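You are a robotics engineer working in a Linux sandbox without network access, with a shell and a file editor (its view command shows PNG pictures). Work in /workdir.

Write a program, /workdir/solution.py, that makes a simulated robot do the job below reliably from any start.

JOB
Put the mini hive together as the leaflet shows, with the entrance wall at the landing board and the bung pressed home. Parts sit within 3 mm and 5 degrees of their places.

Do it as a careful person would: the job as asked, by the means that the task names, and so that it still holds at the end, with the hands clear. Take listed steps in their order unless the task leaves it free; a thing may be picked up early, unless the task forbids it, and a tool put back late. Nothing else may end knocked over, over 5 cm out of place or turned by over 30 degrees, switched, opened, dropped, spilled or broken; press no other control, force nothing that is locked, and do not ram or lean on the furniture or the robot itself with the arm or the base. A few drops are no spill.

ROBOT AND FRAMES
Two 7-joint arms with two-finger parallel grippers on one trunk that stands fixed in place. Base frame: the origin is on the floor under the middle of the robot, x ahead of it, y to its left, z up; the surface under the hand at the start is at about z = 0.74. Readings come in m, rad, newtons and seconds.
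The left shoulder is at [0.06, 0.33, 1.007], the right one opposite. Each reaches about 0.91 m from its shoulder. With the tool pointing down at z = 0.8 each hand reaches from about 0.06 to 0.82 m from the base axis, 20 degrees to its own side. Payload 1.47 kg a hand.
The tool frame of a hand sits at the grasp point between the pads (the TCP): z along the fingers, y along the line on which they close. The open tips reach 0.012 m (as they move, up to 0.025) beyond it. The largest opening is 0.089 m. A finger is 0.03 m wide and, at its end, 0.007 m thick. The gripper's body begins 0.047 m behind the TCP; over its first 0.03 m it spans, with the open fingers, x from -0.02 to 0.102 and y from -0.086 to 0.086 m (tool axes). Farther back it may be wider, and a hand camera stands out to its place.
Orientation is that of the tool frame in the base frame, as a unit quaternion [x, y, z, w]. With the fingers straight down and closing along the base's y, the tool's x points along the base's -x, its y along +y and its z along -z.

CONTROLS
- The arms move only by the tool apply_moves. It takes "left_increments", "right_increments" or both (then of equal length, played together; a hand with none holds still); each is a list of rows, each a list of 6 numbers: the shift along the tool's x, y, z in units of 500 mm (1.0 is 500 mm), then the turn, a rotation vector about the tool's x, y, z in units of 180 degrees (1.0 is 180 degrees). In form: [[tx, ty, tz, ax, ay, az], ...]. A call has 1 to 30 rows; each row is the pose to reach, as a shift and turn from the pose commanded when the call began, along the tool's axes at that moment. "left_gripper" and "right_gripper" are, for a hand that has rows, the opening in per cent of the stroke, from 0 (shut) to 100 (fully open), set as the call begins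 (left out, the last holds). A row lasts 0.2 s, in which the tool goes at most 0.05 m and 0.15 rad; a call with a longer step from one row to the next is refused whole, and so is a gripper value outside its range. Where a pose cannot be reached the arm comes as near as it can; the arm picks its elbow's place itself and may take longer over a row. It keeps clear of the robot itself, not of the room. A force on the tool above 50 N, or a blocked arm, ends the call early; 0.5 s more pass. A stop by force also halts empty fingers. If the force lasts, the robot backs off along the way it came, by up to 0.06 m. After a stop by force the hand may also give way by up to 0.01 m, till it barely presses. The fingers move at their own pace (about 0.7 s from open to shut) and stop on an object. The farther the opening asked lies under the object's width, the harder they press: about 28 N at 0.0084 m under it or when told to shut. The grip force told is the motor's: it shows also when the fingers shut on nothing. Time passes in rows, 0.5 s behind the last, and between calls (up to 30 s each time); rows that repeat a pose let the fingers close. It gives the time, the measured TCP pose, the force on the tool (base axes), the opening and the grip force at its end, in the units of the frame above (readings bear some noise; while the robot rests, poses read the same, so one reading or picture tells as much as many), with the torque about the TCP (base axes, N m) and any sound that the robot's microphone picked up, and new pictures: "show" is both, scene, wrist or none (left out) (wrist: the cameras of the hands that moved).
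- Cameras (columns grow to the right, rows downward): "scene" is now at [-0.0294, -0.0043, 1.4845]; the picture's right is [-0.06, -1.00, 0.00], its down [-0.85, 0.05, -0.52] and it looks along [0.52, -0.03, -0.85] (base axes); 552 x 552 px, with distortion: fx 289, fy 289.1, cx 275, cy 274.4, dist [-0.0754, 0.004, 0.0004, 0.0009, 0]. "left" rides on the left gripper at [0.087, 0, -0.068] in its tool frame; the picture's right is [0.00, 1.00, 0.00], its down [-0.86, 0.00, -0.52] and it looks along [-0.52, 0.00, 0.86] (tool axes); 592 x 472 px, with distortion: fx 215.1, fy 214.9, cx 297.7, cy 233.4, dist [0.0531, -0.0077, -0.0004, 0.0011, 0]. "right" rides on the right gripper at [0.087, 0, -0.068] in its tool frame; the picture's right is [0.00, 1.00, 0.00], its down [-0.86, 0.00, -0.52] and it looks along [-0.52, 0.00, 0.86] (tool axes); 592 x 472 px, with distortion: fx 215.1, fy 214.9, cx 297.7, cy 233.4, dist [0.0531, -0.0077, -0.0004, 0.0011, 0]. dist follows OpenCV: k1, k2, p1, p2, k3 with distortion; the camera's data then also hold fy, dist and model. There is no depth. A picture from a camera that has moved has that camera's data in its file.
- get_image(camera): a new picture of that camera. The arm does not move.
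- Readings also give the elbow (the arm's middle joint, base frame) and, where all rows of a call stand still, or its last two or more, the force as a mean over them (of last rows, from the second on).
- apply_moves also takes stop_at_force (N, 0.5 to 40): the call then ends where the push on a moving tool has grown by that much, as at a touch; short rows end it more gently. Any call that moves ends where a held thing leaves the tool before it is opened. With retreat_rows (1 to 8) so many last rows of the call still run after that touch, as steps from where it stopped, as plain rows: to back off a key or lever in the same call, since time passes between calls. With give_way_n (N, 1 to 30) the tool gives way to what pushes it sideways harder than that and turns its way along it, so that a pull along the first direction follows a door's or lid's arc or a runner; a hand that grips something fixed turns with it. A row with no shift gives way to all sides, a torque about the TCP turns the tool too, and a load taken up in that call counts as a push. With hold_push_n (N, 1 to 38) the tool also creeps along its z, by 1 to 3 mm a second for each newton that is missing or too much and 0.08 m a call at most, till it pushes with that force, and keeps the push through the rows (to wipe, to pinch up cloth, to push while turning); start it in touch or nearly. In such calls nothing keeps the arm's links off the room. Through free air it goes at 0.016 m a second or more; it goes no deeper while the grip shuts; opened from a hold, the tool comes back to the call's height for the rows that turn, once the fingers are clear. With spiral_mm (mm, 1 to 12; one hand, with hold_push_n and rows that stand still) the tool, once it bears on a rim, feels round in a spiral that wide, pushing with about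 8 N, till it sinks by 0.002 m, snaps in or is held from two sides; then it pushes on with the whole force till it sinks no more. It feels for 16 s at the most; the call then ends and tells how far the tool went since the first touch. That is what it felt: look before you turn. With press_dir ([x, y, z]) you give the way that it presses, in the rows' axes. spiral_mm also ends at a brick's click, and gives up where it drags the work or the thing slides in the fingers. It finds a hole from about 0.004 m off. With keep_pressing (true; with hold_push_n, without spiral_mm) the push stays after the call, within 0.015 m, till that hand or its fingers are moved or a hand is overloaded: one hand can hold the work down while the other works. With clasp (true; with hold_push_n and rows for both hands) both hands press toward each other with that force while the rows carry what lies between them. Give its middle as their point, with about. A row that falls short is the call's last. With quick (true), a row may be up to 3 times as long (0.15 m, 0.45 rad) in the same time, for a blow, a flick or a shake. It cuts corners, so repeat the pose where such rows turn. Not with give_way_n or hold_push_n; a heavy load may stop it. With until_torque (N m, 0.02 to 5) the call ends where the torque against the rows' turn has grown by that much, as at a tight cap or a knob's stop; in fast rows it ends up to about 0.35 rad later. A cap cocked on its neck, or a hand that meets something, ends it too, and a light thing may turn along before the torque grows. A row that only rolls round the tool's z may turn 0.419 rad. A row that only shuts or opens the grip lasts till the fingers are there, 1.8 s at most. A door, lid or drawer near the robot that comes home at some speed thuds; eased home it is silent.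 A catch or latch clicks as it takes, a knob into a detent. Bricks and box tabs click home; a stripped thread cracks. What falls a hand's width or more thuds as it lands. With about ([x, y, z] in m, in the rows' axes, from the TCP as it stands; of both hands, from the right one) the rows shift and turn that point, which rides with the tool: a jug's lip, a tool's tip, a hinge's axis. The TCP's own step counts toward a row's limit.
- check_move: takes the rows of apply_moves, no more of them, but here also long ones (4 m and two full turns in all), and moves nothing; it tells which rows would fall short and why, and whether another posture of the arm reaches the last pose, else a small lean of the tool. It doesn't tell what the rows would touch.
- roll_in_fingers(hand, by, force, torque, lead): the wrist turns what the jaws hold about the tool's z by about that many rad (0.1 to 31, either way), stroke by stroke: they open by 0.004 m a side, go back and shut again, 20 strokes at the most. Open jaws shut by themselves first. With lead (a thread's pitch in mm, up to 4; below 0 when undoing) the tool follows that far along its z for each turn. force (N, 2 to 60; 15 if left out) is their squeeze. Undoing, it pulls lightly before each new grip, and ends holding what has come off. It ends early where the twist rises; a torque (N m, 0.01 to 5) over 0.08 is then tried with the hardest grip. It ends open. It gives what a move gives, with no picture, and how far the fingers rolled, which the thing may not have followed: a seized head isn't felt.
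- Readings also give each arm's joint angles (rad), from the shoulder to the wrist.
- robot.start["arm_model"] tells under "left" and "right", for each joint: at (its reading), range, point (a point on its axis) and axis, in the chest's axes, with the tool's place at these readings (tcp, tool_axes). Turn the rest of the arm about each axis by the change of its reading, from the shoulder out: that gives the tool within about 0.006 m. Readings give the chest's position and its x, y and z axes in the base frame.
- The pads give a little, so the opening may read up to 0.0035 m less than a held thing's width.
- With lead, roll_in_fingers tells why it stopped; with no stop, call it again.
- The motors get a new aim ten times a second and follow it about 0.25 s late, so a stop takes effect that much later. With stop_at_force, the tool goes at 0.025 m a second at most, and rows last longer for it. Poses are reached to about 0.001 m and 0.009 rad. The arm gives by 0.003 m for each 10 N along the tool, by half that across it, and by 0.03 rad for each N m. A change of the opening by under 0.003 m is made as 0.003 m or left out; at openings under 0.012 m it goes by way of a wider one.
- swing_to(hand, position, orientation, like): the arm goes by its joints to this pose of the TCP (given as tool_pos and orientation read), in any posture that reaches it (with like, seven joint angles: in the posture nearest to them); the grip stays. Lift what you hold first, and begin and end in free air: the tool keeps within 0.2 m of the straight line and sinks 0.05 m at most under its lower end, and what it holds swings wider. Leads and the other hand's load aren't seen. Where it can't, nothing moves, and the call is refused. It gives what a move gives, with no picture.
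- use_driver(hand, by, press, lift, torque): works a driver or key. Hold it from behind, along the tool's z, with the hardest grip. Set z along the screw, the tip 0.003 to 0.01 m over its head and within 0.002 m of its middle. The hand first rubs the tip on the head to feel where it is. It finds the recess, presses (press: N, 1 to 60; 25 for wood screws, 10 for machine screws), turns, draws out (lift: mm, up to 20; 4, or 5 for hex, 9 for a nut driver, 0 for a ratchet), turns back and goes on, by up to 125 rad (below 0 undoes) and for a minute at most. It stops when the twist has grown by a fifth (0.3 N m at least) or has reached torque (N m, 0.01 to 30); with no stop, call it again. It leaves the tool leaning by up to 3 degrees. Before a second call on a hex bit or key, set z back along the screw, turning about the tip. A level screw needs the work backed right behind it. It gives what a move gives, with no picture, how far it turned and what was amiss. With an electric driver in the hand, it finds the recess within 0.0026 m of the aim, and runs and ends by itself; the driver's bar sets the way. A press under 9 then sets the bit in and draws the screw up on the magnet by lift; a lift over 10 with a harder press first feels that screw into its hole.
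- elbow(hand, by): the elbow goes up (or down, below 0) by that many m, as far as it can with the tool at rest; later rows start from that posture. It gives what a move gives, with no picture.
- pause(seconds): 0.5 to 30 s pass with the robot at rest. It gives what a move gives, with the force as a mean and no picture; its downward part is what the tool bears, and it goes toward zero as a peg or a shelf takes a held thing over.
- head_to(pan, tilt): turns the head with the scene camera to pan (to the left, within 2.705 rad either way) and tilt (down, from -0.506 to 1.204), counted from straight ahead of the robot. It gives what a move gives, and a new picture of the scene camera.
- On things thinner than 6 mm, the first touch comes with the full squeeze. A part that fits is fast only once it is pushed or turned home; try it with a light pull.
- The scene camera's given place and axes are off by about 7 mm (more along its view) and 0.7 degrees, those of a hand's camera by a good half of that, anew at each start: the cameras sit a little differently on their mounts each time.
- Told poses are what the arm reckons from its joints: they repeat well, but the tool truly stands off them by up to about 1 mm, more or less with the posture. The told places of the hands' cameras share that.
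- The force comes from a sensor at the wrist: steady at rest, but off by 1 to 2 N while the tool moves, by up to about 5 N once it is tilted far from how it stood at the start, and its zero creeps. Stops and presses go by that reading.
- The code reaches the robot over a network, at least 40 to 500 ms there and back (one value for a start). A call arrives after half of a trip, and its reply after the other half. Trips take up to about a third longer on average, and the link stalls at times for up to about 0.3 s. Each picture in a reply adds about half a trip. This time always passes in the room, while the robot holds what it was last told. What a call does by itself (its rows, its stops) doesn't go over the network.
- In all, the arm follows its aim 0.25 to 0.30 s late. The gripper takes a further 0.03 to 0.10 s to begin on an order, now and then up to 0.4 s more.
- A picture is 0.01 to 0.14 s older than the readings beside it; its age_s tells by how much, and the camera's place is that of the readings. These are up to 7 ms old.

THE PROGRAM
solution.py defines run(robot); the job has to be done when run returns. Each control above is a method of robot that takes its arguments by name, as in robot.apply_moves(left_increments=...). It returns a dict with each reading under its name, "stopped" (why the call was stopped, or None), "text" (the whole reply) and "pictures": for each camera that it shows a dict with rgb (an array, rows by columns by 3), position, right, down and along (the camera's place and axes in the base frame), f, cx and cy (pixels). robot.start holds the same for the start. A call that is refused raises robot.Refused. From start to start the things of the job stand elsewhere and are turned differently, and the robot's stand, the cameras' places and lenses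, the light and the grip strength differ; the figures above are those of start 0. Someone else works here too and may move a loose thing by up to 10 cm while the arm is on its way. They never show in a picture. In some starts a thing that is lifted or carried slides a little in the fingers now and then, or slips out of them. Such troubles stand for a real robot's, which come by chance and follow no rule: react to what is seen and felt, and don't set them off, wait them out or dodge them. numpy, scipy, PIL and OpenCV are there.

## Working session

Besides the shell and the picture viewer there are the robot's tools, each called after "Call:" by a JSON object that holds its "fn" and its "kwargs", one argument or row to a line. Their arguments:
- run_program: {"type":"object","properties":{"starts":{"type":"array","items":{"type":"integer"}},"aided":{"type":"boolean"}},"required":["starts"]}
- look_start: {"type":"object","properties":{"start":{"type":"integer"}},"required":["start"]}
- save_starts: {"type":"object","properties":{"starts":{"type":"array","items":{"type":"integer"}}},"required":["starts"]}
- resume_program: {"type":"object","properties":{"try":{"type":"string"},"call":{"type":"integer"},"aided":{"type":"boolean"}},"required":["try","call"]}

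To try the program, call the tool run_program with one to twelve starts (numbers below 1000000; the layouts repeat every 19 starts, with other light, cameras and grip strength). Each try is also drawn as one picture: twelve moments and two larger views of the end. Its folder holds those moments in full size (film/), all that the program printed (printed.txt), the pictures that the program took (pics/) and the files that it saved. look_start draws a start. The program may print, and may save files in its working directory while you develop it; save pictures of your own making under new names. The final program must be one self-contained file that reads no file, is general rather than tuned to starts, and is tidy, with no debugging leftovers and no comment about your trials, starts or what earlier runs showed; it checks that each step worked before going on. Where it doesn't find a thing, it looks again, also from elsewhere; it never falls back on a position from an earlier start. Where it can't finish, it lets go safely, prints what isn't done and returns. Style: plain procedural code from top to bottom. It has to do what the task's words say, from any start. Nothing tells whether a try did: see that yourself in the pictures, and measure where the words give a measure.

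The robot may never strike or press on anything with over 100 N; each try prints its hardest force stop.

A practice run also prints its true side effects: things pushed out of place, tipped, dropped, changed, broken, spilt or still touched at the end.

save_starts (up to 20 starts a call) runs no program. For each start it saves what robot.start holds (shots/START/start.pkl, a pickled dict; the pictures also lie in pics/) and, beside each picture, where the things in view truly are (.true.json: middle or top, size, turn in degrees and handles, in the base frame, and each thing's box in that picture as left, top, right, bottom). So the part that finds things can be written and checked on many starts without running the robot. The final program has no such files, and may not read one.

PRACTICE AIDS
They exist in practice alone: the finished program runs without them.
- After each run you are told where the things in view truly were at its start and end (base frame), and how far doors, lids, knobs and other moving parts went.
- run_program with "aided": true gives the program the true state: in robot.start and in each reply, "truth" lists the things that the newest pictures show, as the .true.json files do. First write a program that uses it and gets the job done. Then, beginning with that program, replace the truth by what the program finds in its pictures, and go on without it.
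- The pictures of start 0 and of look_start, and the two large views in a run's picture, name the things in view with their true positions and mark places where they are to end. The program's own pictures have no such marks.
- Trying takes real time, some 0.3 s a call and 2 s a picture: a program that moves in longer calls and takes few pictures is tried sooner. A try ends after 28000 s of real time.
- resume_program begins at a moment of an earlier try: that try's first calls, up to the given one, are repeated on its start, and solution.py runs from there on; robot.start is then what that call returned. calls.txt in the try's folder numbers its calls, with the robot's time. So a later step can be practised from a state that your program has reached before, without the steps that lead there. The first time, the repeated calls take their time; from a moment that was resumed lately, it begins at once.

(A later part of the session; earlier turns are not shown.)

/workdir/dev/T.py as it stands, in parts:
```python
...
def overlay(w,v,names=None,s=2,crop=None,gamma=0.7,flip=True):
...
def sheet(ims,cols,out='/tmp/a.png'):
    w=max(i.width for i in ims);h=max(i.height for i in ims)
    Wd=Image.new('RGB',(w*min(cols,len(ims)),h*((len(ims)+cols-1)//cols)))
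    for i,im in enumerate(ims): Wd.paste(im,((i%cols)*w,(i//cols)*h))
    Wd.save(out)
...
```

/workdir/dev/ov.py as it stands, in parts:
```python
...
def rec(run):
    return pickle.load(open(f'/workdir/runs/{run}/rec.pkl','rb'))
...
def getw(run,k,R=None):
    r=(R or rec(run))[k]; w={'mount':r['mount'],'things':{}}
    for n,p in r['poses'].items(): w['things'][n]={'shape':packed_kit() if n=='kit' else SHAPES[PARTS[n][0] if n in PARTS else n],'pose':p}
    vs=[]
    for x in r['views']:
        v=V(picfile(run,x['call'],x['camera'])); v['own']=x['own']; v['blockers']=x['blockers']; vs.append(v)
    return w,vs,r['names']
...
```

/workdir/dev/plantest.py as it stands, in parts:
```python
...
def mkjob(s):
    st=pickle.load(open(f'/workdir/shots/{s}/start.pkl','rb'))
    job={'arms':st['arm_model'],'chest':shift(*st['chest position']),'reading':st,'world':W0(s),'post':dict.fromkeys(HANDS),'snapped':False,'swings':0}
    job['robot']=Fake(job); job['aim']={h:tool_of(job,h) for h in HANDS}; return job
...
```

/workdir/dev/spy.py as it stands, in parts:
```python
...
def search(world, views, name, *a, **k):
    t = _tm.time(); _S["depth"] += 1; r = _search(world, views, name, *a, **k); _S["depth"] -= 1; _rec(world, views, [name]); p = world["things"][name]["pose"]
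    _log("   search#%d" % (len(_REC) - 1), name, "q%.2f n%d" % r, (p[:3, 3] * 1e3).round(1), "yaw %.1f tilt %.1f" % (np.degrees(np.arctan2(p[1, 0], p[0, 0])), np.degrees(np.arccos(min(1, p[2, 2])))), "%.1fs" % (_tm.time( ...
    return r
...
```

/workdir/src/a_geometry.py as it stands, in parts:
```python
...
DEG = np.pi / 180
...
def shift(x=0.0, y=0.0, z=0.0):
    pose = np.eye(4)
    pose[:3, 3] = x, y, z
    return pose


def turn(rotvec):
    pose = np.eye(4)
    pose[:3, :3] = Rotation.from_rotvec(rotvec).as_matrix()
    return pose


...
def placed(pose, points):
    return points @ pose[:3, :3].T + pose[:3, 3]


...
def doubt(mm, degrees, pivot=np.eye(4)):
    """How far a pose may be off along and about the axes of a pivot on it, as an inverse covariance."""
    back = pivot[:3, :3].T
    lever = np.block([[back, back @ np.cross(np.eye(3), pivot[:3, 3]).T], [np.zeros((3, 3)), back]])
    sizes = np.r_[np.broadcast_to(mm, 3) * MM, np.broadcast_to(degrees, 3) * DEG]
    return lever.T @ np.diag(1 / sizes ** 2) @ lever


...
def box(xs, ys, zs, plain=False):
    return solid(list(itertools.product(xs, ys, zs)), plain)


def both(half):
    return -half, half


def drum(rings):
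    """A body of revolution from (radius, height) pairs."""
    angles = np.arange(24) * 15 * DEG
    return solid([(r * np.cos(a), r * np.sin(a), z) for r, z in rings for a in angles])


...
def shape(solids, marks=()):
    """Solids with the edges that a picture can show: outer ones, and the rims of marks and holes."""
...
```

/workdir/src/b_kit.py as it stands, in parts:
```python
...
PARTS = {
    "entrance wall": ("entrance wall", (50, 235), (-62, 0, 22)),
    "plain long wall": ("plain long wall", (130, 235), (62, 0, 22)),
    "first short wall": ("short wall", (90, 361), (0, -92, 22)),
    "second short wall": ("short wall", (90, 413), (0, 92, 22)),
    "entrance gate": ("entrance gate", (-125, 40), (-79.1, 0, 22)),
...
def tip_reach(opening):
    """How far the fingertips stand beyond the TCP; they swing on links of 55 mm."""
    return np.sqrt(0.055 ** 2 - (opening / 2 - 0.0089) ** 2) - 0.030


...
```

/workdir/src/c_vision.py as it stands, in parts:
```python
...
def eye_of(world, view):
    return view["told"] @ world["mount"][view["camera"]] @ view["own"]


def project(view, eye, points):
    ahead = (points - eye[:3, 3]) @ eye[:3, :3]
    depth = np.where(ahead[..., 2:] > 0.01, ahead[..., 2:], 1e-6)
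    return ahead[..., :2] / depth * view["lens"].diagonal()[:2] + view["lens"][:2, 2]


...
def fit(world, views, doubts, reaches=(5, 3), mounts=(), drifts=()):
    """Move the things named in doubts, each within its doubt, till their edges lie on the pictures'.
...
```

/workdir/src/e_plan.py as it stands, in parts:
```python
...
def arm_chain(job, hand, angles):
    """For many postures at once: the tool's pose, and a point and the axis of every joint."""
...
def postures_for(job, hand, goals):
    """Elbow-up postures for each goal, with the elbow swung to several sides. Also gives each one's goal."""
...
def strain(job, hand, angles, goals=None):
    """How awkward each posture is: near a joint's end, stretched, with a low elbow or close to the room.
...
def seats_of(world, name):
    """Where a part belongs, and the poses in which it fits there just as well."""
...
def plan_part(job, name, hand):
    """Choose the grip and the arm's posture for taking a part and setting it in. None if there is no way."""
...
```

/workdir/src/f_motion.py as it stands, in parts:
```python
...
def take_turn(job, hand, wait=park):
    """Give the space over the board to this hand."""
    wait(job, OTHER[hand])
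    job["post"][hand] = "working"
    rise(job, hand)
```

```bash
cd /workdir; cat dev/ov.py dev/plantest.py dev/T.py
```

```text
from T import *
import sys
def rec(run):
    return pickle.load(open(f'/workdir/runs/{run}/rec.pkl','rb'))
def picfile(run,call,cam):
    d=f'/workdir/runs/{run}/'
    if not call: return d+f'pics/000_{cam}.png'
    calls=[int(l.split()[0]) for l in open(d+'calls.txt') if 'get_image' in l or 'head_to' in l]
    fs=sorted((f for f in glob.glob(d+'pics/*.png') if '/000_' not in f),key=lambda f:int(f.split('/')[-1].split('_')[0]))
    return fs[calls.index(call)]
def getw(run,k,R=None):
    r=(R or rec(run))[k]; w={'mount':r['mount'],'things':{}}
    for n,p in r['poses'].items(): w['things'][n]={'shape':packed_kit() if n=='kit' else SHAPES[PARTS[n][0] if n in PARTS else n],'pose':p}
    vs=[]
    for x in r['views']:
        v=V(picfile(run,x['call'],x['camera'])); v['own']=x['own']; v['blockers']=x['blockers']; vs.append(v)
    return w,vs,r['names']
if __name__=='__main__':
    run=sys.argv[1]; R=rec(run); ims=[]; ks=sys.argv[2:]
    for k in ks:
        k,_,i=k.partition('.'); w,vs,names=getw(run,int(k),R)
        if 'hive floor' in w['things'] and 'hive floor' not in names: names=names+['hive floor']
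        ims.append(overlay(w,vs[int(i or 0)],names,s=2 if len(ks)<5 else 1))
    sheet(ims,2 if len(ks)<5 else 3)
from T import *
import sys
class Fake:
    def __init__(s,job): s.job=job
    def upd(s,h,q):
        j=s.job; T=arm_chain(j,h,q)[0][0]; r=dict(j['reading']); r[h+'_joint angles']=q[0]; r[h+'_tool_pos']=T[:3,3]; r[h+'_orientation']=Rotation.from_matrix(T[:3,:3]).as_quat(); r['stopped']=None; r['text']=''; return r
    def apply_moves(s,**k):
        h='left' if 'left_increments' in k else 'right'; q=np.array(s.job['reading'][h+'_joint angles'])[None]; T0=arm_chain(s.job,h,q)[0][0]
        for row in k[h+'_increments']: q=follow(s.job,h,q,(T0@twist_pose(np.array(row)*np.repeat((0.5,np.pi),3)))[None],6)
        return s.upd(h,q)
    def swing_to(s,hand,position,orientation,like): s.job['swings']+=1; return s.upd(hand,np.array([like]))
def mkjob(s):
    st=pickle.load(open(f'/workdir/shots/{s}/start.pkl','rb'))
    job={'arms':st['arm_model'],'chest':shift(*st['chest position']),'reading':st,'world':W0(s),'post':dict.fromkeys(HANDS),'snapped':False,'swings':0}
    job['robot']=Fake(job); job['aim']={h:tool_of(job,h) for h in HANDS}; return job
if __name__=='__main__':
  for s in map(int,sys.argv[1:]):
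    job=mkjob(s); w=job['world']; t=w['truth']['cork bung']
    if t['tilt']>0: w['things']['cork bung']['pose']=shift(*t['centre'])@turn(-Y*t['tilt']*DEG)@shift(z=-0.0095)
    out='%2d %s '%(s,w['things']['board']['pose'][:2,3]); t0=time.time()
    take_turn(job,'left')
    for n in PARTS:
        job['swings']=0
        try: p=make_plan(job,n)
        except Mishap as m: out+=' NONE'; p=None
        if p:
            T=w['things'][n]['pose']@p['tool']; h=p['hand']
            seat=seats_of(w,n)[0]@p['swivel']; travel(job,h,p['entry'],p['posture']); glide(job,h,at_least(w,seat@p['tool'],0.22))
            out+=' %s%s%.0f/%.0f%s'%(h[0].upper(),'' if job['post'][OTHER[h]]=='watching' else '!',p['cost'],np.degrees(np.arccos(-T[2,2].clip(-1,1))),'s'*job['swings'])
        w['things'][n]['pose']=seats_of(w,n)[0]
    print(out,'%.0fs'%(time.time()-t0),flush=True)
import glob,json,sys,pickle,time
import numpy as np
exec(''.join(open(f).read() for f in sorted(glob.glob('/workdir/src/*.py'))))
from cam import load
from PIL import Image, ImageDraw
np.set_printoptions(precision=2,suppress=True,linewidth=170)
CAMT=np.eye(4); CAMT[:3,:3]=np.array([[0,1,0],[-0.8557,0,-0.5175],[-0.5175,0,0.8557]]).T; CAMT[:3,3]=0.087,0,-0.068
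def V(path,opening=0.0888):
    cam=path.split('_')[-1][:-4]; v=new_view(load(path),cam); v['path']=path
    if cam!='scene': v['blockers']=[(gripper_solids(opening),v['told']@np.linalg.inv(CAMT))]
    return v
def W0(start):
    t={x['name']:x for x in json.load(open(f'/workdir/shots/{start%19}/pics/000_scene.true.json'))['things']}
    b=shift(*t['mini hive work board']['centre'][:2],0.75)
    th={'board':b,'hive floor':b@JIG}
    w={'things':{k:{'shape':SHAPES[k],'pose':p} for k,p in th.items()},'mount':{c:np.eye(4) for c in ('left','right','scene')},'truth':t}
    for n,(kind,h,_) in PARTS.items():
        p=b@shift(h[0]*MM,h[1]*MM,0) if h else shift(*t[n]['centre'][:2],t[n]['foot_top_z'][0])@turn(Z*(t[n]['yaw']+90)*DEG)
        w['things'][n]={'shape':SHAPES[kind],'pose':p}
    return w
def overlay(w,v,names=None,s=2,crop=None,gamma=0.7,flip=True):
    im=(255*(v['image']/255)**gamma).astype(np.uint8); H,Wd=im.shape[:2]
    I=Image.fromarray(im).resize((Wd*s,H*s),Image.BICUBIC); d=ImageDraw.Draw(I)
    for n in names or w['things']:
        m=measure(w,v,n,3)
        if not m: continue
        off,wt,P,_=misfit(w,m,1.5); uv=(project(v,eye_of(w,v),P)+0.5)*s-0.5
        for (x,y),k in zip(uv,wt): d.rectangle([x-0.5,y-0.5,x+0.5,y+0.5],fill=(0,255,255) if k>0.4 else (255,0,0))
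    if crop: I=I.crop([c*s for c in crop])
    return I.rotate(180) if flip and v['camera']!='scene' else I
def sheet(ims,cols,out='/tmp/a.png'):
    w=max(i.width for i in ims);h=max(i.height for i in ims)
    Wd=Image.new('RGB',(w*min(cols,len(ims)),h*((len(ims)+cols-1)//cols)))
    for i,im in enumerate(ims): Wd.paste(im,((i%cols)*w,(i//cols)*h))
    Wd.save(out)
def tw(a,b): t=twist_between(a,b); return np.r_[t[:3]/MM,t[3:]/DEG]
def rectify(w,v,pose,o,ax,ay,nx,ny,s=10,g=0.7):
    u,t=np.meshgrid(np.arange(nx*s)/s,np.arange(ny*s)/s); P=(np.array(o)+u[...,None]*ax+t[...,None]*ay)*MM
    px=project(v,eye_of(w,v),placed(pose,P)).astype(np.float32); im=cv2.remap(v['image'],px[...,0],px[...,1],cv2.INTER_CUBIC).clip(0,255)
    I=Image.fromarray((255*(im/im.max())**g).astype(np.uint8)); d=ImageDraw.Draw(I)
    for k in range(0,nx): d.line([k*s,0,k*s,16 if k%10==0 else 9 if k%5==0 else 4],fill='red')
    for k in range(0,ny): d.line([0,k*s,16 if k%10==0 else 9 if k%5==0 else 4,k*s],fill='red')
    return I
```

```bash
cd /workdir/dev; cat > tb.py <<'E'
from ov import *
run=sys.argv[1]; R=rec(run)
for k,r in enumerate(R):
    if 'cork bung' in r['names']:
        t=[x for x in (r['truth'] or []) if x['name']=='cork bung'] if isinstance(r['truth'],list) else [x for x in (r['truth'] or {}).get('things',[]) if x['name']=='cork bung']
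        p=r['poses']['cork bung']; c=placed(p,np.array([0,0,0.0095]))
        print(k,(c*1e3).round(1),'tilt %.1f dir %.0f'%(np.degrees(np.arccos(min(1,p[2,2]))),np.degrees(np.arctan2(p[1,2],p[0,2]))),[(x['centre'],x['tilt'],x['yaw']) for x in t])
E
python3 tb.py 014_start0; python3 - <<'E'
import sys; sys.path.insert(0,'/workdir/dev')
from ov import *
R=rec('014_start0'); ims=[]
for k,i in ((157,0),(158,0),(161,0),(164,0),(162,1),(162,2)):
    w,vs,n=getw('014_start0',k,R); v=vs[min(i,len(vs)-1)]
    c=project(v,eye_of(w,v),placed(w['things']['cork bung']['pose'],np.array([0,0,0.01]))).astype(int)
    crop=(c[0]-45,c[1]-45,c[0]+45,c[1]+45)
    ims+= [overlay(w,v,['cork bung'],s=4,crop=crop)]
sheet(ims,3)
E
```

```text
12 [ 233.3 -178.1  754.6] tilt 26.5 dir 157 [([0.233, -0.179, 0.756], 55, 111.0)]
13 [ 231.2 -179.   754.6] tilt 12.0 dir 169 [([0.233, -0.179, 0.756], 55, 111.0)]
157 [ 232.2 -179.   754.6] tilt 13.7 dir 166 [([0.232, -0.179, 0.756], 53, 112.0)]
158 [ 232.3 -179.3  754.3] tilt 10.9 dir 165 [([0.232, -0.179, 0.756], 53, 112.0)]
159 [ 230.5 -178.1  755.6] tilt 13.8 dir -134 [([0.232, -0.179, 0.756], 53, 112.0)]
160 [ 230.7 -177.3  755.9] tilt 15.4 dir -132 [([0.232, -0.179, 0.756], 53, 112.0)]
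161 [ 231.4 -177.8  755.7] tilt 18.9 dir -136 [([0.232, -0.179, 0.756], 53, 112.0)]
162 [ 229.6 -176.4  753.9] tilt 16.0 dir 158 [([0.23, -0.176, 0.755], 48, 111.0)]
163 [ 229.6 -176.2  753.8] tilt 15.6 dir 157 [([0.23, -0.176, 0.755], 48, 111.0)]
164 [ 229.8 -176.5  754.1] tilt 25.1 dir 160 [([0.23, -0.176, 0.755], 48, 111.0)]
167 [491.9 -47.6 928.5] tilt 15.7 dir 171 [([0.491, -0.047, 0.929], 24, 129.0)]
168 [491.4 -47.9 928.5] tilt 1.3 dir 139 [([0.491, -0.047, 0.929], 24, 129.0)]
171 [490.  -47.4 903.4] tilt 15.8 dir 175 [([0.49, -0.047, 0.902], 13, 130.0)]
172 [489.8 -48.3 901.1] tilt 0.6 dir 34 [([0.49, -0.047, 0.902], 13, 130.0)]
175 [492.  -46.1 889. ] tilt 0.7 dir 100 [([0.492, -0.047, 0.888], 0, 124.0)]
```

View /tmp/a.png

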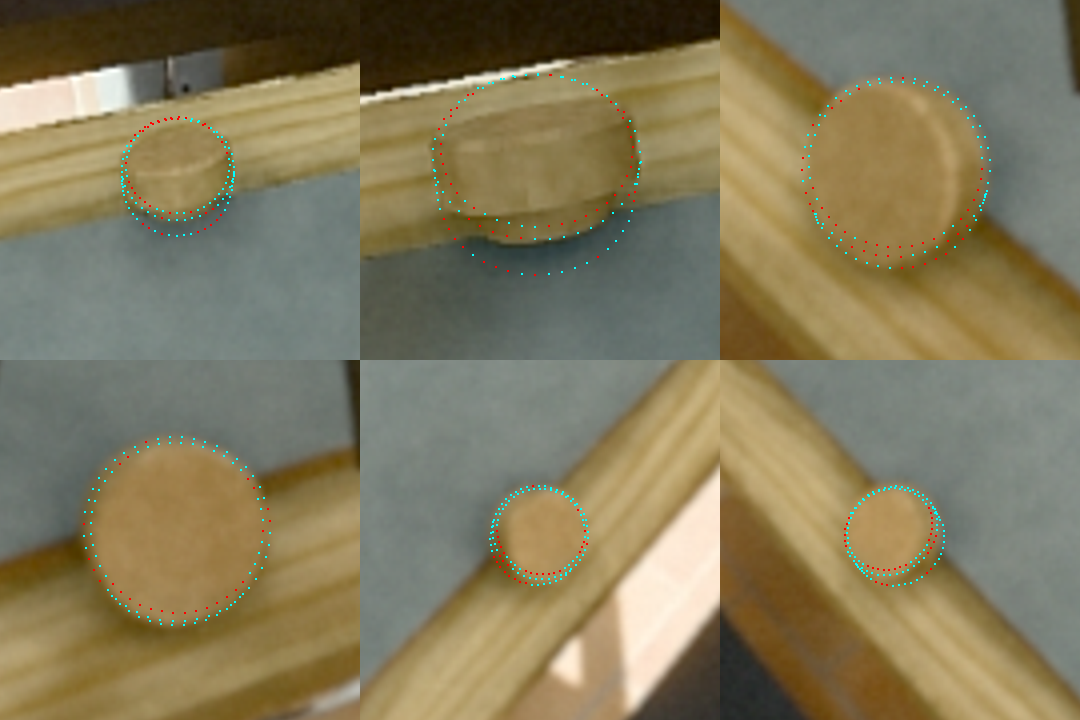

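```bash
cd /workdir/dev; cat > tb2.py <<'E'
from ov import *
run=sys.argv[1]; R=rec(run)
for k in map(int,sys.argv[2:]):
    w,vs,n=getw(run,k,R); th=w['things']['cork bung']; c=placed(th['pose'],np.array([0,0,0.0095])); res=[]; t0=time.time()
    for tilt,a in [(0,0)]+[(t,a) for t in (15,30,45,60,75,90) for a in range(0,360,45)]:
        th['pose']=shift(*c)@turn(Z*a*DEG)@turn(Y*tilt*DEG)@shift(z=-0.0095)
        r=fit(w,vs,{'cork bung':doubt(3,(10,10,1),shift(z=0.0095))},(5,3))['cork bung']; p=th['pose']
        res.append((r[0],r[1],(placed(p,np.array([0,0,0.0095]))*1e3).round(1),np.degrees(np.arccos(min(1,p[2,2]))),np.degrees(np.arctan2(p[1,2],p[0,2]))))
    res.sort(key=lambda r:-r[0]); print(k,len(vs),'views %.1fs'%(time.time()-t0))
    for r in res[:4]: print('    q%.2f n%d %s tilt %.0f dir %.0f'%r)
E
python3 tb2.py 014_start0 12 13 159 162 157 158 161 164; python3 tb2.py 014_start2 13 169 170;  python3 tb2.py 014_start10 12 161
```

```text
12 4 views 2.8s
    q0.70 n158 [ 231.9 -178.7  756.3] tilt 55 dir -180
    q0.70 n146 [ 232.4 -178.5  756.5] tilt 59 dir -179
    q0.54 n165 [ 233.7 -177.9  755. ] tilt 24 dir 169
    q0.52 n174 [ 233.2 -178.4  754.6] tilt 28 dir 149
13 3 views 1.6s
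    q0.65 n110 [ 232.7 -179.1  756.3] tilt 59 dir 175
    q0.64 n112 [ 232.2 -178.9  756.3] tilt 56 dir 176
    q0.62 n116 [ 231.4 -179.   754.7] tilt 17 dir 173
    q0.62 n115 [ 231.3 -179.2  754.5] tilt 12 dir 160
159 3 views 1.5s
    q0.60 n109 [ 233.  -179.   757.6] tilt 62 dir 178
    q0.58 n111 [ 231.7 -178.9  756.6] tilt 51 dir 178
    q0.57 n116 [ 230.5 -178.3  755.4] tilt 12 dir -137
    q0.57 n119 [ 231.1 -178.5  756.3] tilt 42 dir -178
162 3 views 1.4s
    q0.71 n114 [ 230.4 -176.8  755.6] tilt 49 dir 172
    q0.71 n116 [ 230.4 -176.8  755.5] tilt 46 dir 169
    q0.66 n111 [ 229.6 -176.3  753.7] tilt 12 dir 167
    q0.66 n117 [ 229.4 -175.9  753.9] tilt 9 dir -161
157 1 views 0.6s
    q0.81 n39 [ 231.  -178.5  754.8] tilt 51 dir -180
    q0.80 n40 [ 230.8 -178.7  755.4] tilt 50 dir 180
    q0.71 n45 [ 234.2 -178.8  755. ] tilt 24 dir -176
    q0.70 n45 [ 233.9 -178.9  754.1] tilt 21 dir -177
158 1 views 0.5s
    q0.77 n65 [ 231.6 -178.7  755.7] tilt 53 dir -180
    q0.52 n59 [ 232.3 -178.7  755.7] tilt 75 dir 180
    q0.52 n68 [ 232.  -178.9  754.9] tilt 50 dir 178
    q0.52 n78 [ 230.8 -179.3  754.4] tilt 33 dir 46
161 1 views 0.5s
    q0.80 n72 [ 233.  -177.3  755.6] tilt 53 dir -179
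    q0.79 n72 [ 233.1 -177.3  755.4] tilt 52 dir -179
    q0.61 n74 [ 233.  -177.2  754.8] tilt 43 dir -177
    q0.57 n66 [ 230.6 -177.5  756.8] tilt 30 dir -127
164 1 views 0.5s
    q0.64 n70 [ 229.6 -176.3  754.6] tilt 28 dir 162
    q0.64 n71 [ 229.5 -176.3  754.7] tilt 28 dir 162
    q0.63 n72 [ 230.9 -176.3  754.6] tilt 44 dir 171
    q0.63 n75 [ 231.7 -176.6  753.9] tilt 51 dir 176
13 3 views 1.4s
    q0.72 n114 [ 307.5 -167.5  760.4] tilt 9 dir -168
    q0.72 n113 [ 307.5 -167.6  760.4] tilt 9 dir 180
    q0.72 n115 [ 307.3 -167.5  760.2] tilt 7 dir -169
    q0.71 n112 [ 307.5 -167.5  760.5] tilt 10 dir -173
169 1 views 0.5s
    q0.77 n44 [ 308.7 -166.2  762.6] tilt 20 dir -124
    q0.76 n44 [ 307.8 -167.7  762.8] tilt 10 dir -127
    q0.74 n41 [ 307.8 -165.6  762.2] tilt 22 dir -100
    q0.74 n42 [ 307.6 -167.5  762.4] tilt 9 dir -102
170 1 views 0.5s
    q0.75 n73 [ 307.1 -167.   760.8] tilt 3 dir -144
    q0.74 n72 [ 307.  -166.9  760.7] tilt 2 dir -125
    q0.73 n72 [ 306.9 -167.5  761.7] tilt 2 dir 51
    q0.70 n73 [ 307.  -166.5  760.1] tilt 11 dir -70
12 4 views 1.9s
    q0.70 n183 [ 376.5 -303.8  753.9] tilt 28 dir 178
    q0.69 n180 [ 376.4 -304.   753.7] tilt 28 dir 178
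    q0.69 n176 [ 376.3 -304.   753.6] tilt 27 dir 179
    q0.68 n178 [ 376.4 -303.9  753.7] tilt 27 dir 179
161 1 views 0.5s
    q0.76 n66 [ 375.8 -302.6  752.6] tilt 27 dir 180
    q0.63 n71 [ 376.6 -302.7  755.2] tilt 34 dir 178
    q0.62 n72 [ 377.4 -302.9  754.4] tilt 89 dir -180
    q0.61 n71 [ 377.3 -302.9  754.1] tilt 89 dir -180
```

```bash
cd /workdir/dev; cat > pb.py <<'E'
from plantest import *
for s in map(int,sys.argv[1:]):
    job=mkjob(s); w=job['world']; t=w['truth']['cork bung']
    w['things']['cork bung']['pose']=shift(*t['centre'])@turn(-Y*t['tilt']*DEG)@shift(z=-0.0095)
    for n in list(PARTS)[:11]: w['things'][n]['pose']=seats_of(w,n)[0]
    for h in ('right','left'):
        take_turn(job,h); p=plan_part(job,'cork bung',h)
        if p is None: print(s,t['centre'],t['tilt'],h,None); continue
        T=w['things']['cork bung']['pose']@p['tool']; S=seats_of(w,'cork bung')[0]@p['swivel']@p['tool']
        print(s,t['centre'],t['tilt'],h,'cost %.1f'%p['cost'],'z',T[:3,2],'x',T[:3,0],'-> z',S[:3,2],'x',S[:3,0],'tip',placed(p['tool'],tip_reach(0.036)*Z)*1e3)
E
python3 pb.py 0 7 9 10 16 1 13
```

```text
0 [0.233, -0.179, 0.756] 55 right None
0 [0.233, -0.179, 0.756] 55 left cost 6.2 z [ 0.24  0.   -0.97] x [-0.97  0.   -0.24] -> z [-0.57 -0.33 -0.75] x [-0.65 -0.38  0.66] tip [-8.27  0.   22.55]
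7 [0.322, -0.264, 0.749] 0 right cost 3.0 z [ 0.  0. -1.] x [-1.  0.  0.] -> z [ 0.  0. -1.] x [-1.  0.  0.] tip [0. 0. 8.]
7 [0.322, -0.264, 0.749] 0 left None
9 [0.276, -0.277, 0.751] 7 right None
9 [0.276, -0.277, 0.751] 7 left None
10 [0.377, -0.304, 0.754] 28 right cost 3.4 z [ 0.24  0.   -0.97] x [-0.97  0.   -0.24] -> z [-0.21  0.12 -0.97] x [-0.84  0.49  0.24] tip [-10.67   0.    15.87]
10 [0.377, -0.304, 0.754] 28 left None
16 [0.329, -0.223, 0.754] 36 right cost 5.1 z [ 0.16  0.   -0.99] x [-0.99  0.   -0.16] -> z [-0.39  0.23 -0.89] x [-0.77  0.45  0.45] tip [-9.8   0.   19.26]
16 [0.329, -0.223, 0.754] 36 left cost 5.7 z [ 0.16  0.   -0.99] x [-0.99  0.   -0.16] -> z [-0.   -0.45 -0.89] x [-0.   -0.89  0.45] tip [-9.8   0.   19.26]
1 [0.269, -0.287, 0.759] 0 right cost 3.9 z [ 0.  0. -1.] x [-0.87 -0.5   0.  ] -> z [ 0.  0. -1.] x [-0.87 -0.5   0.  ] tip [ 0.  0. 12.]
1 [0.269, -0.287, 0.759] 0 left None
13 [0.25, -0.283, 0.759] 0 right None
13 [0.25, -0.283, 0.759] 0 left None
```

```bash
cd /workdir/dev; cat > pb2.py <<'E'
from plantest import *
job=mkjob(13); w=job['world']; h='right'; take_turn(job,h)
print(np.array(job['arms'][h]['range']).T)
for z in (0.97,0.79):
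  for lean in (0,15,30):
    for a in (0,60,-60,180):
        g=(shift(0.25,-0.283,z)@turn(-Y*lean*DEG)@turn(Z*a*DEG)@turn(Y*np.pi))[None]
        q,i=postures_for(job,h,g); c=strain(job,h,q,g[i]); k=c.argmin() if np.isfinite(c).any() else 1
        tools,points,axes=arm_chain(job,h,q)
        print(z,lean,a,c.round(1),q[k],'elbow',points[k,3],'wrist',points[k,5])
E
python3 pb2.py
```

```text
[[-3.05 -2.02 -3.05 -0.05 -3.05 -1.66 -3.05]
 [ 3.05  2.06  3.05  3.16  3.05  3.11  3.05]]
0.97 0 0 [1.8 inf 0.3 0.2] [ 1.   -1.24 -0.5   2.76 -0.47  1.58 -2.32] elbow [-0.06 -0.56  1.14] wrist [ 0.2  -0.34  1.22]
0.97 0 60 [0.9 0.3 0.3 2.1] [-0.04 -1.09  0.2   2.79  0.18  1.43  2.13] elbow [-0.18 -0.31  1.19] wrist [ 0.17 -0.29  1.22]
0.97 0 -60 [0.9 0.3 0.3 0.2] [ 1.   -1.24 -0.5   2.76 -0.47  1.58 -1.27] elbow [-0.06 -0.56  1.14] wrist [ 0.2  -0.34  1.22]
0.97 0 180 [0.9 0.3 0.3 0.2] [ 1.   -1.24 -0.5   2.76 -0.47  1.58  0.82] elbow [-0.06 -0.56  1.14] wrist [ 0.2  -0.34  1.22]
0.97 15 0 [2.7 inf 1.7 1.8] [ 0.59 -1.42 -0.16  2.95 -0.3   1.39 -2.57] elbow [-0.17 -0.49  1.1 ] wrist [ 0.12 -0.32  1.19]
0.97 15 60 [2.1 1.8 1.7 inf] [ 0.59 -1.42 -0.16  2.95 -0.3   1.39  2.66] elbow [-0.17 -0.49  1.1 ] wrist [ 0.12 -0.32  1.19]
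0.97 15 -60 [2.1 1.8 1.7 1.8] [ 0.59 -1.42 -0.16  2.95 -0.3   1.39 -1.52] elbow [-0.17 -0.49  1.1 ] wrist [ 0.12 -0.32  1.19]
0.97 15 180 [2.1 1.8 1.7 1.8] [ 0.59 -1.42 -0.16  2.95 -0.3   1.39  0.57] elbow [-0.17 -0.49  1.1 ] wrist [ 0.12 -0.32  1.19]
0.97 30 0 [inf inf inf inf] [ 0.35 -1.84  0.13  3.13 -0.04  1.36 -2.79] elbow [-0.22 -0.43  0.98] wrist [ 0.06 -0.31  1.15]
0.97 30 60 [inf inf inf inf] [ 0.34 -1.84  0.14  3.13 -0.03  1.36  2.43] elbow [-0.22 -0.42  0.98] wrist [ 0.06 -0.31  1.15]
0.97 30 -60 [inf inf inf inf] [ 0.37 -1.84  0.12  3.13 -0.06  1.36 -1.73] elbow [-0.22 -0.43  0.98] wrist [ 0.07 -0.31  1.15]
0.97 30 180 [inf inf inf inf] [ 0.35 -1.84  0.13  3.13 -0.04  1.36  0.35] elbow [-0.22 -0.43  0.98] wrist [ 0.06 -0.31  1.15]
0.79 0 0 [inf inf inf inf] [ 0.07 -0.7   0.31  3.19  0.32  0.66 -3.09] elbow [-0.09 -0.33  1.26] wrist [ 0.17 -0.29  1.04]
0.79 0 60 [inf inf inf inf] [ 0.07 -0.7   0.31  3.19  0.32  0.66  2.15] elbow [-0.09 -0.33  1.26] wrist [ 0.17 -0.29  1.04]
0.79 0 -60 [inf inf inf inf] [ 0.07 -0.7   0.31  3.19  0.32  0.66 -2.04] elbow [-0.09 -0.33  1.26] wrist [ 0.17 -0.29  1.04]
0.79 0 180 [inf inf inf inf] [ 0.07 -0.7   0.31  3.19  0.32  0.66  0.05] elbow [-0.09 -0.33  1.26] wrist [ 0.17 -0.29  1.04]
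0.79 15 0 [inf inf inf inf] [ 0.33 -1.24  0.33  3.45  0.3   0.7  -2.87] elbow [-0.19 -0.4   1.15] wrist [ 0.12 -0.3   1.01]
0.79 15 60 [inf inf inf inf] [ 0.33 -1.24  0.33  3.45  0.3   0.7   2.36] elbow [-0.19 -0.4   1.15] wrist [ 0.12 -0.3   1.01]
0.79 15 -60 [inf inf inf inf] [ 0.33 -1.24  0.32  3.45  0.29  0.7  -1.83] elbow [-0.19 -0.4   1.15] wrist [ 0.12 -0.3   1.01]
0.79 15 180 [inf inf inf inf] [ 0.33 -1.24  0.33  3.45  0.3   0.7   0.27] elbow [-0.19 -0.4   1.15] wrist [ 0.12 -0.3   1.01]
0.79 30 0 [inf inf inf inf] [-0.32 -0.67  0.18  3.48 -1.24 -0.33 -2.04] elbow [-0.07 -0.28  1.27] wrist [ 0.1  -0.34  0.97]
0.79 30 60 [inf inf inf inf] [-0.03 -0.55  0.29  3.5  -0.75 -0.38  3.07] elbow [-0.05 -0.31  1.28] wrist [ 0.09 -0.33  0.96]
0.79 30 -60 [inf inf inf inf] [-0.62 -0.9   0.35  3.38 -1.79 -0.44 -0.49] elbow [-0.09 -0.2   1.23] wrist [ 0.13 -0.36  1.01]
0.79 30 180 [inf inf inf inf] [-0.32 -0.67  0.19  3.48 -1.24 -0.33  1.1 ] elbow [-0.07 -0.28  1.27] wrist [ 0.1  -0.34  0.97]
```

```bash
cd /workdir; cat > dev/homes.py <<'E'
import sys,re,glob,collections
import numpy as np
D=collections.defaultdict(list); P=collections.defaultdict(list)
for d in sorted(sum((glob.glob(f'/workdir/runs/{a}*') for a in sys.argv[1:]),[])):
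    L=[l[11:].strip() for l in open(d+'/log.txt')]
    for i,l in enumerate(L):
        if l.startswith(('HOME','NOT HOME')):
            n=re.search(r'HOME (.*) \[',l)[1]; m=re.search(r'q([\d.]+) n(\d+) \[(.*)\]',L[i-1])
            if not m: continue
            e=[float(x) for x in m[3].replace('|','').split()]
            D[n].append((float(m[1]),int(m[2]),*np.abs(e)))
        if l.startswith('PLAN') and 'cost' in l:
            n=re.search(r'PLAN (.*) (left|right)',l)[1]; f=[x for x in L[i+1:i+6] if x.startswith('fit#') and n in x]
            for k,x in enumerate(f[:2]): P[n,k].append(float(re.search(r'q([\d.]+)',x)[1]))
for n,v in D.items():
    v=np.array(v); print('%-18s home q min %.2f med %.2f n min %3d  max err'%(n,v[:,0].min(),np.median(v[:,0]),v[:,1].min()),v[:,2:].max(0),' take q',[np.sort(P[n,k])[:3].tolist() for k in (0,1)])
E
python3 dev/homes.py 014
```

```text
entrance wall      home q min 0.84 med 0.91 n min 177  max err [1.2  0.5  0.6  0.44 0.35 0.09]  take q [[0.95, 0.96, 0.96], [0.93, 0.94, 0.97]]
plain long wall    home q min 0.81 med 0.86 n min 170  max err [1.1  0.5  0.7  0.37 0.57 0.15]  take q [[0.95, 0.95, 0.97], [0.94, 0.95, 0.95]]
first short wall   home q min 0.86 med 0.88 n min  89  max err [1.   1.2  0.7  0.7  0.39 0.17]  take q [[0.96, 0.97, 0.97], [0.91, 0.94, 0.94]]
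second short wall  home q min 0.84 med 0.87 n min  88  max err [0.9  0.8  0.8  0.31 0.63 0.37]  take q [[0.97, 0.97, 0.98], [0.94, 0.94, 0.96]]
entrance gate      home q min 0.79 med 0.83 n min 129  max err [1.2  0.8  0.9  0.08 0.72 0.37]  take q [[0.71, 0.74, 0.74], [0.59, 0.6, 0.63]]
first wax frame    home q min 0.79 med 0.86 n min 107  max err [1.5  1.2  0.3  0.29 0.17 0.15]  take q [[0.82, 0.82, 0.84], [0.84, 0.85, 0.87]]
second wax frame   home q min 0.79 med 0.85 n min  95  max err [0.8  1.2  0.4  0.51 0.08 0.29]  take q [[0.8, 0.81, 0.85], [0.82, 0.86, 0.86]]
third wax frame    home q min 0.83 med 0.85 n min  76  max err [0.6  0.6  0.6  0.24 0.17 0.52]  take q [[0.84, 0.84, 0.87], [0.85, 0.86, 0.87]]
fourth wax frame   home q min 0.80 med 0.84 n min 105  max err [0.8  0.2  0.6  0.21 0.13 0.2 ]  take q [[0.83, 0.85, 0.85], [0.86, 0.87, 0.87]]
frame feeder       home q min 0.79 med 0.85 n min 190  max err [0.8  0.8  0.6  0.24 0.14 0.38]  take q [[0.87, 0.9, 0.9], [0.84, 0.85, 0.85]]
crown board        home q min 0.67 med 0.72 n min 559  max err [0.8  0.9  0.5  0.32 0.18 0.6 ]  take q [[0.74, 0.8, 0.81], [0.28, 0.68, 0.69]]
cork bung          home q min 0.66 med 0.71 n min  78  max err [2.1  2.1  0.8  0.37 0.58 0.02]  take q [[0.58, 0.58, 0.59], [0.51, 0.56, 0.63]]
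hive roof          home q min 0.76 med 0.78 n min 448  max err [0.4  1.1  2.4  0.12 0.32 0.31]  take q [[0.87, 0.88, 0.9], [0.84, 0.85, 0.86]]
```

```bash
cd /workdir/dev; grep -E "fit#[0-9]+ (entrance gate|crown)" ../runs/014_start8/log.txt | cut -c12-100; python3 - <<'E'
import sys,re; sys.path.insert(0,'/workdir/dev')
from ov import *
run='014_start8'; R=rec(run); ims=[]
g=[k for k,r in enumerate(R) if r['names']==['entrance gate']]; c=[k for k,r in enumerate(R) if r['names']==['crown board']]
for k,nm,h in ((g[1],'entrance gate',90),(c[1],'crown board',230),(c[-4],'crown board',230),(c[-3],'crown board',230)):
    w,vs,n=getw(run,k,R); v=vs[0]
    cc=project(v,eye_of(w,v),placed(w['things'][nm]['pose'],np.array([0,0,0.01]))).astype(int)
    I=overlay(w,v,[nm],s=3 if h<100 else 2,crop=(cc[0]-h,cc[1]-h*3//4,cc[0]+h,cc[1]+h*3//4)); ims.append(I if h<100 else I.resize((736,552))); print(k)
sheet(ims,2)
E
```

```text
   fit#66 entrance gate q0.75 n53 [0.4 -0.1 -0.0 | 0.00 -0.01 0.02]
   fit#67 entrance gate q0.64 n101 [0.5 0.2 -0.6 | -0.00 0.00 0.30]
   fit#71 entrance gate q0.86 n154 [0.6 -0.1 0.0 | -0.12 -0.18 -0.01]
   fit#75 entrance gate q0.85 n153 [0.3 -0.1 0.0 | -0.11 -0.10 -0.05]
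   fit#79 entrance gate q0.86 n153 [0.1 -0.3 0.3 | -0.14 -0.01 -0.06]
   fit#83 entrance gate q0.86 n158 [0.3 -0.5 0.3 | -0.13 -0.04 -0.09]
   fit#86 entrance gate q0.87 n137 [1.2 -0.1 0.5 | -0.01 -0.72 -0.27]
   fit#152 crown board q0.81 n219 [-0.5 0.8 -0.5 | 0.03 0.01 0.00]
   fit#153 crown board q0.71 n360 [0.0 -0.3 0.0 | 0.09 -0.07 -0.06]
   fit#157 crown board q0.72 n595 [-0.1 0.2 0.1 | 0.18 0.43 -0.15]
   fit#161 crown board q0.71 n597 [-0.0 0.1 -0.4 | 0.61 0.45 -0.19]
   fit#164 crown board q0.74 n590 [-0.0 0.1 0.5 | 0.32 0.08 0.33]
   fit#167 crown board q0.75 n379 [0.4 0.4 -0.3 | -0.03 -0.01 -0.09]
   fit#171 crown board q0.71 n421 [-0.1 0.1 0.2 | 0.00 0.01 0.03]
   fit#175 crown board q0.75 n370 [1.4 0.6 -0.5 | 0.02 0.03 -0.09]
   fit#180 crown board q0.00 n0 [0.0 0.0 0.0 | 0.00 -0.00 -0.00]
   fit#184 crown board q0.00 n0 [0.0 0.0 0.0 | 0.00 -0.00 -0.00]
   fit#188 crown board q0.00 n0 [0.0 0.0 0.0 | 0.00 -0.00 -0.00]
67
152
175
180
```

View /tmp/a.png

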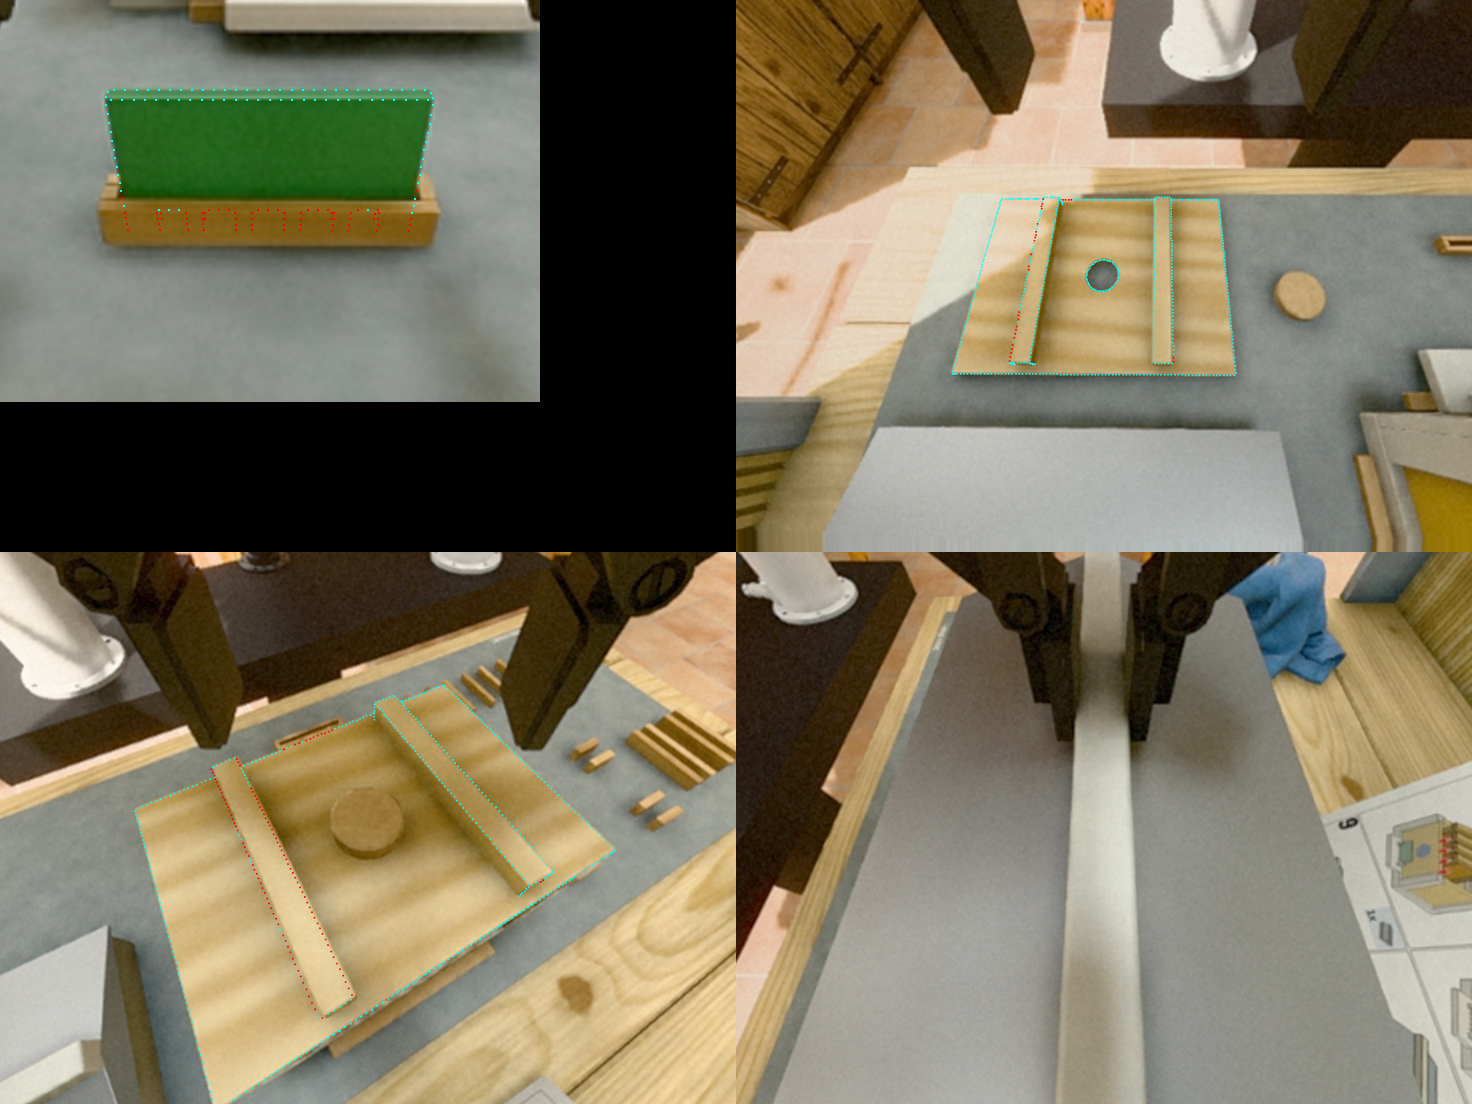

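```bash
cd /workdir/dev; cat > dims3.py <<'E'
from ov import *
def crown(p):
    battens = [box(both(p[3]), (p[4] * sy, p[5] * sy), (p[2], p[6])) for sy in (-1, 1)]
    hole = [(p[7] * np.cos(a), p[7] * np.sin(a), p[2]) for a in np.arange(24) * 15 * DEG]
    return shape([box(both(p[0]), both(p[1]), (0, p[2]))] + battens, [(hole, Z)])
cases=[]
for run in ('014_start8','014_start5','014_start2','014_start10'):
    R=rec(run); c=[k for k,r in enumerate(R) if r['names']==['crown board']]
    for k in (c[1],c[2],c[-8],c[-6],c[-5],c[-4]):
        w,vs,n=getw(run,k,R); cases.append((w,vs,w['things']['crown board']['pose'].copy()))
def score(p):
    sh=crown(p); tot=[]
    for w,vs,p0 in cases:
        w['things']['crown board']={'shape':sh,'pose':p0.copy()}
        tot.append(fit(w,vs,{'crown board':doubt((2,2,0.7),(0.3,0.3,1))},(3,))['crown board'][0])
    return np.mean(tot)
p=np.array([72,102,8,66,43,57,22,13.2]); best=score(p); print(best)
for step in (1,1,0.5):
    for d in [np.eye(8)[i] for i in (0,1,3,4,5,7)]+[np.eye(8)[4]+np.eye(8)[5]]:
        for sg in (1,-1):
            s=score(p+sg*step*d)
            if s>best+0.001: best=s; p=p+sg*step*d; break
    print(step,p,best,flush=True)
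E
timeout 550 python3 dims3.py
```

```text
0.7392663145243463
1 [ 72.  103.    8.   66.   43.   56.   22.   13.2] 0.8108120024192614
1 [ 72.  103.    8.   66.   43.   56.   22.   13.2] 0.8108120024192614
0.5 [ 72.5 102.5   8.   66.5  42.5  56.   22.   13.7] 0.8880652307622071
```

```bash
cd /workdir/dev; python3 - <<'E'
s=open('dims3.py').read()
s=s[:s.index('p=np.array([72,102')]+'''p=np.array([72.5,102.5,8,66.5,42.5,56,22,13.7]); best=score(p); print(best)
for step in (0.5,0.25):
    for d in [np.eye(8)[i] for i in (0,1,2,3,4,5,6,7)]:
        for sg in (1,-1):
            s=score(p+sg*step*d)
            if s>best+0.001: best=s; p=p+sg*step*d; break
    print(step,p,best,flush=True)
'''
open('dims3.py','w').write(s)
s=s[:s.index('def crown')]+'''
def bung(p): return shape([drum(((p[0], p[1]), (p[0], p[2]), (p[3], 19))), drum(((p[4], 0), (p[5], p[1])))])
cases=[]
for run in ('014_start8','014_start5','014_start2','014_start10','014_start14'):
    R=rec(run); c=[k for k,r in enumerate(R) if r['names']==['cork bung']]
    for k in (c[-6],c[-4],c[-2],c[-1]):
        w,vs,n=getw(run,k,R); cases.append((w,vs,w['things']['cork bung']['pose'].copy()))
def score(p):
    sh=bung(p); tot=[]
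    for w,vs,p0 in cases:
        w['things']['cork bung']={'shape':sh,'pose':p0.copy()}
        tot.append(fit(w,vs,{'cork bung':doubt(1.5,1)},(3,))['cork bung'][0])
    return np.mean(tot)
p=np.array([18,6,17.5,16.5,12,13.]); best=score(p); print(best)
for step in (1,0.5,0.5,0.25):
    for d in np.eye(6):
        for sg in (1,-1):
            q=p+sg*step*d
            if q[2]>=19 or q[3]>=q[0]: continue
            s=score(q)
            if s>best+0.002: best=s; p=q; break
    print(step,p,best,flush=True)
'''
open('dims4.py','w').write(s)
E
timeout 550 python3 dims3.py & timeout 550 python3 dims4.py; wait
```

```text
0.7450837512804123
1 [18.   7.  17.5 16.5 12.  13. ] 0.7674979383185481
0.5 [18.   7.  17.5 16.5 11.5 13. ] 0.7713138271961144
0.8880652307622071
0.5 [ 72.5 102.5   8.   66.5  42.5  56.   22.   13.7] 0.8880652307622071
0.5 [18.   7.  17.5 16.5 11.5 13. ] 0.7713138271961144
0.25 [18.   7.  17.5 16.5 11.5 13. ] 0.7713138271961144
0.25 [ 72.5  102.5    8.    66.25  42.5   56.    22.    13.45] 0.8913713295271449
```

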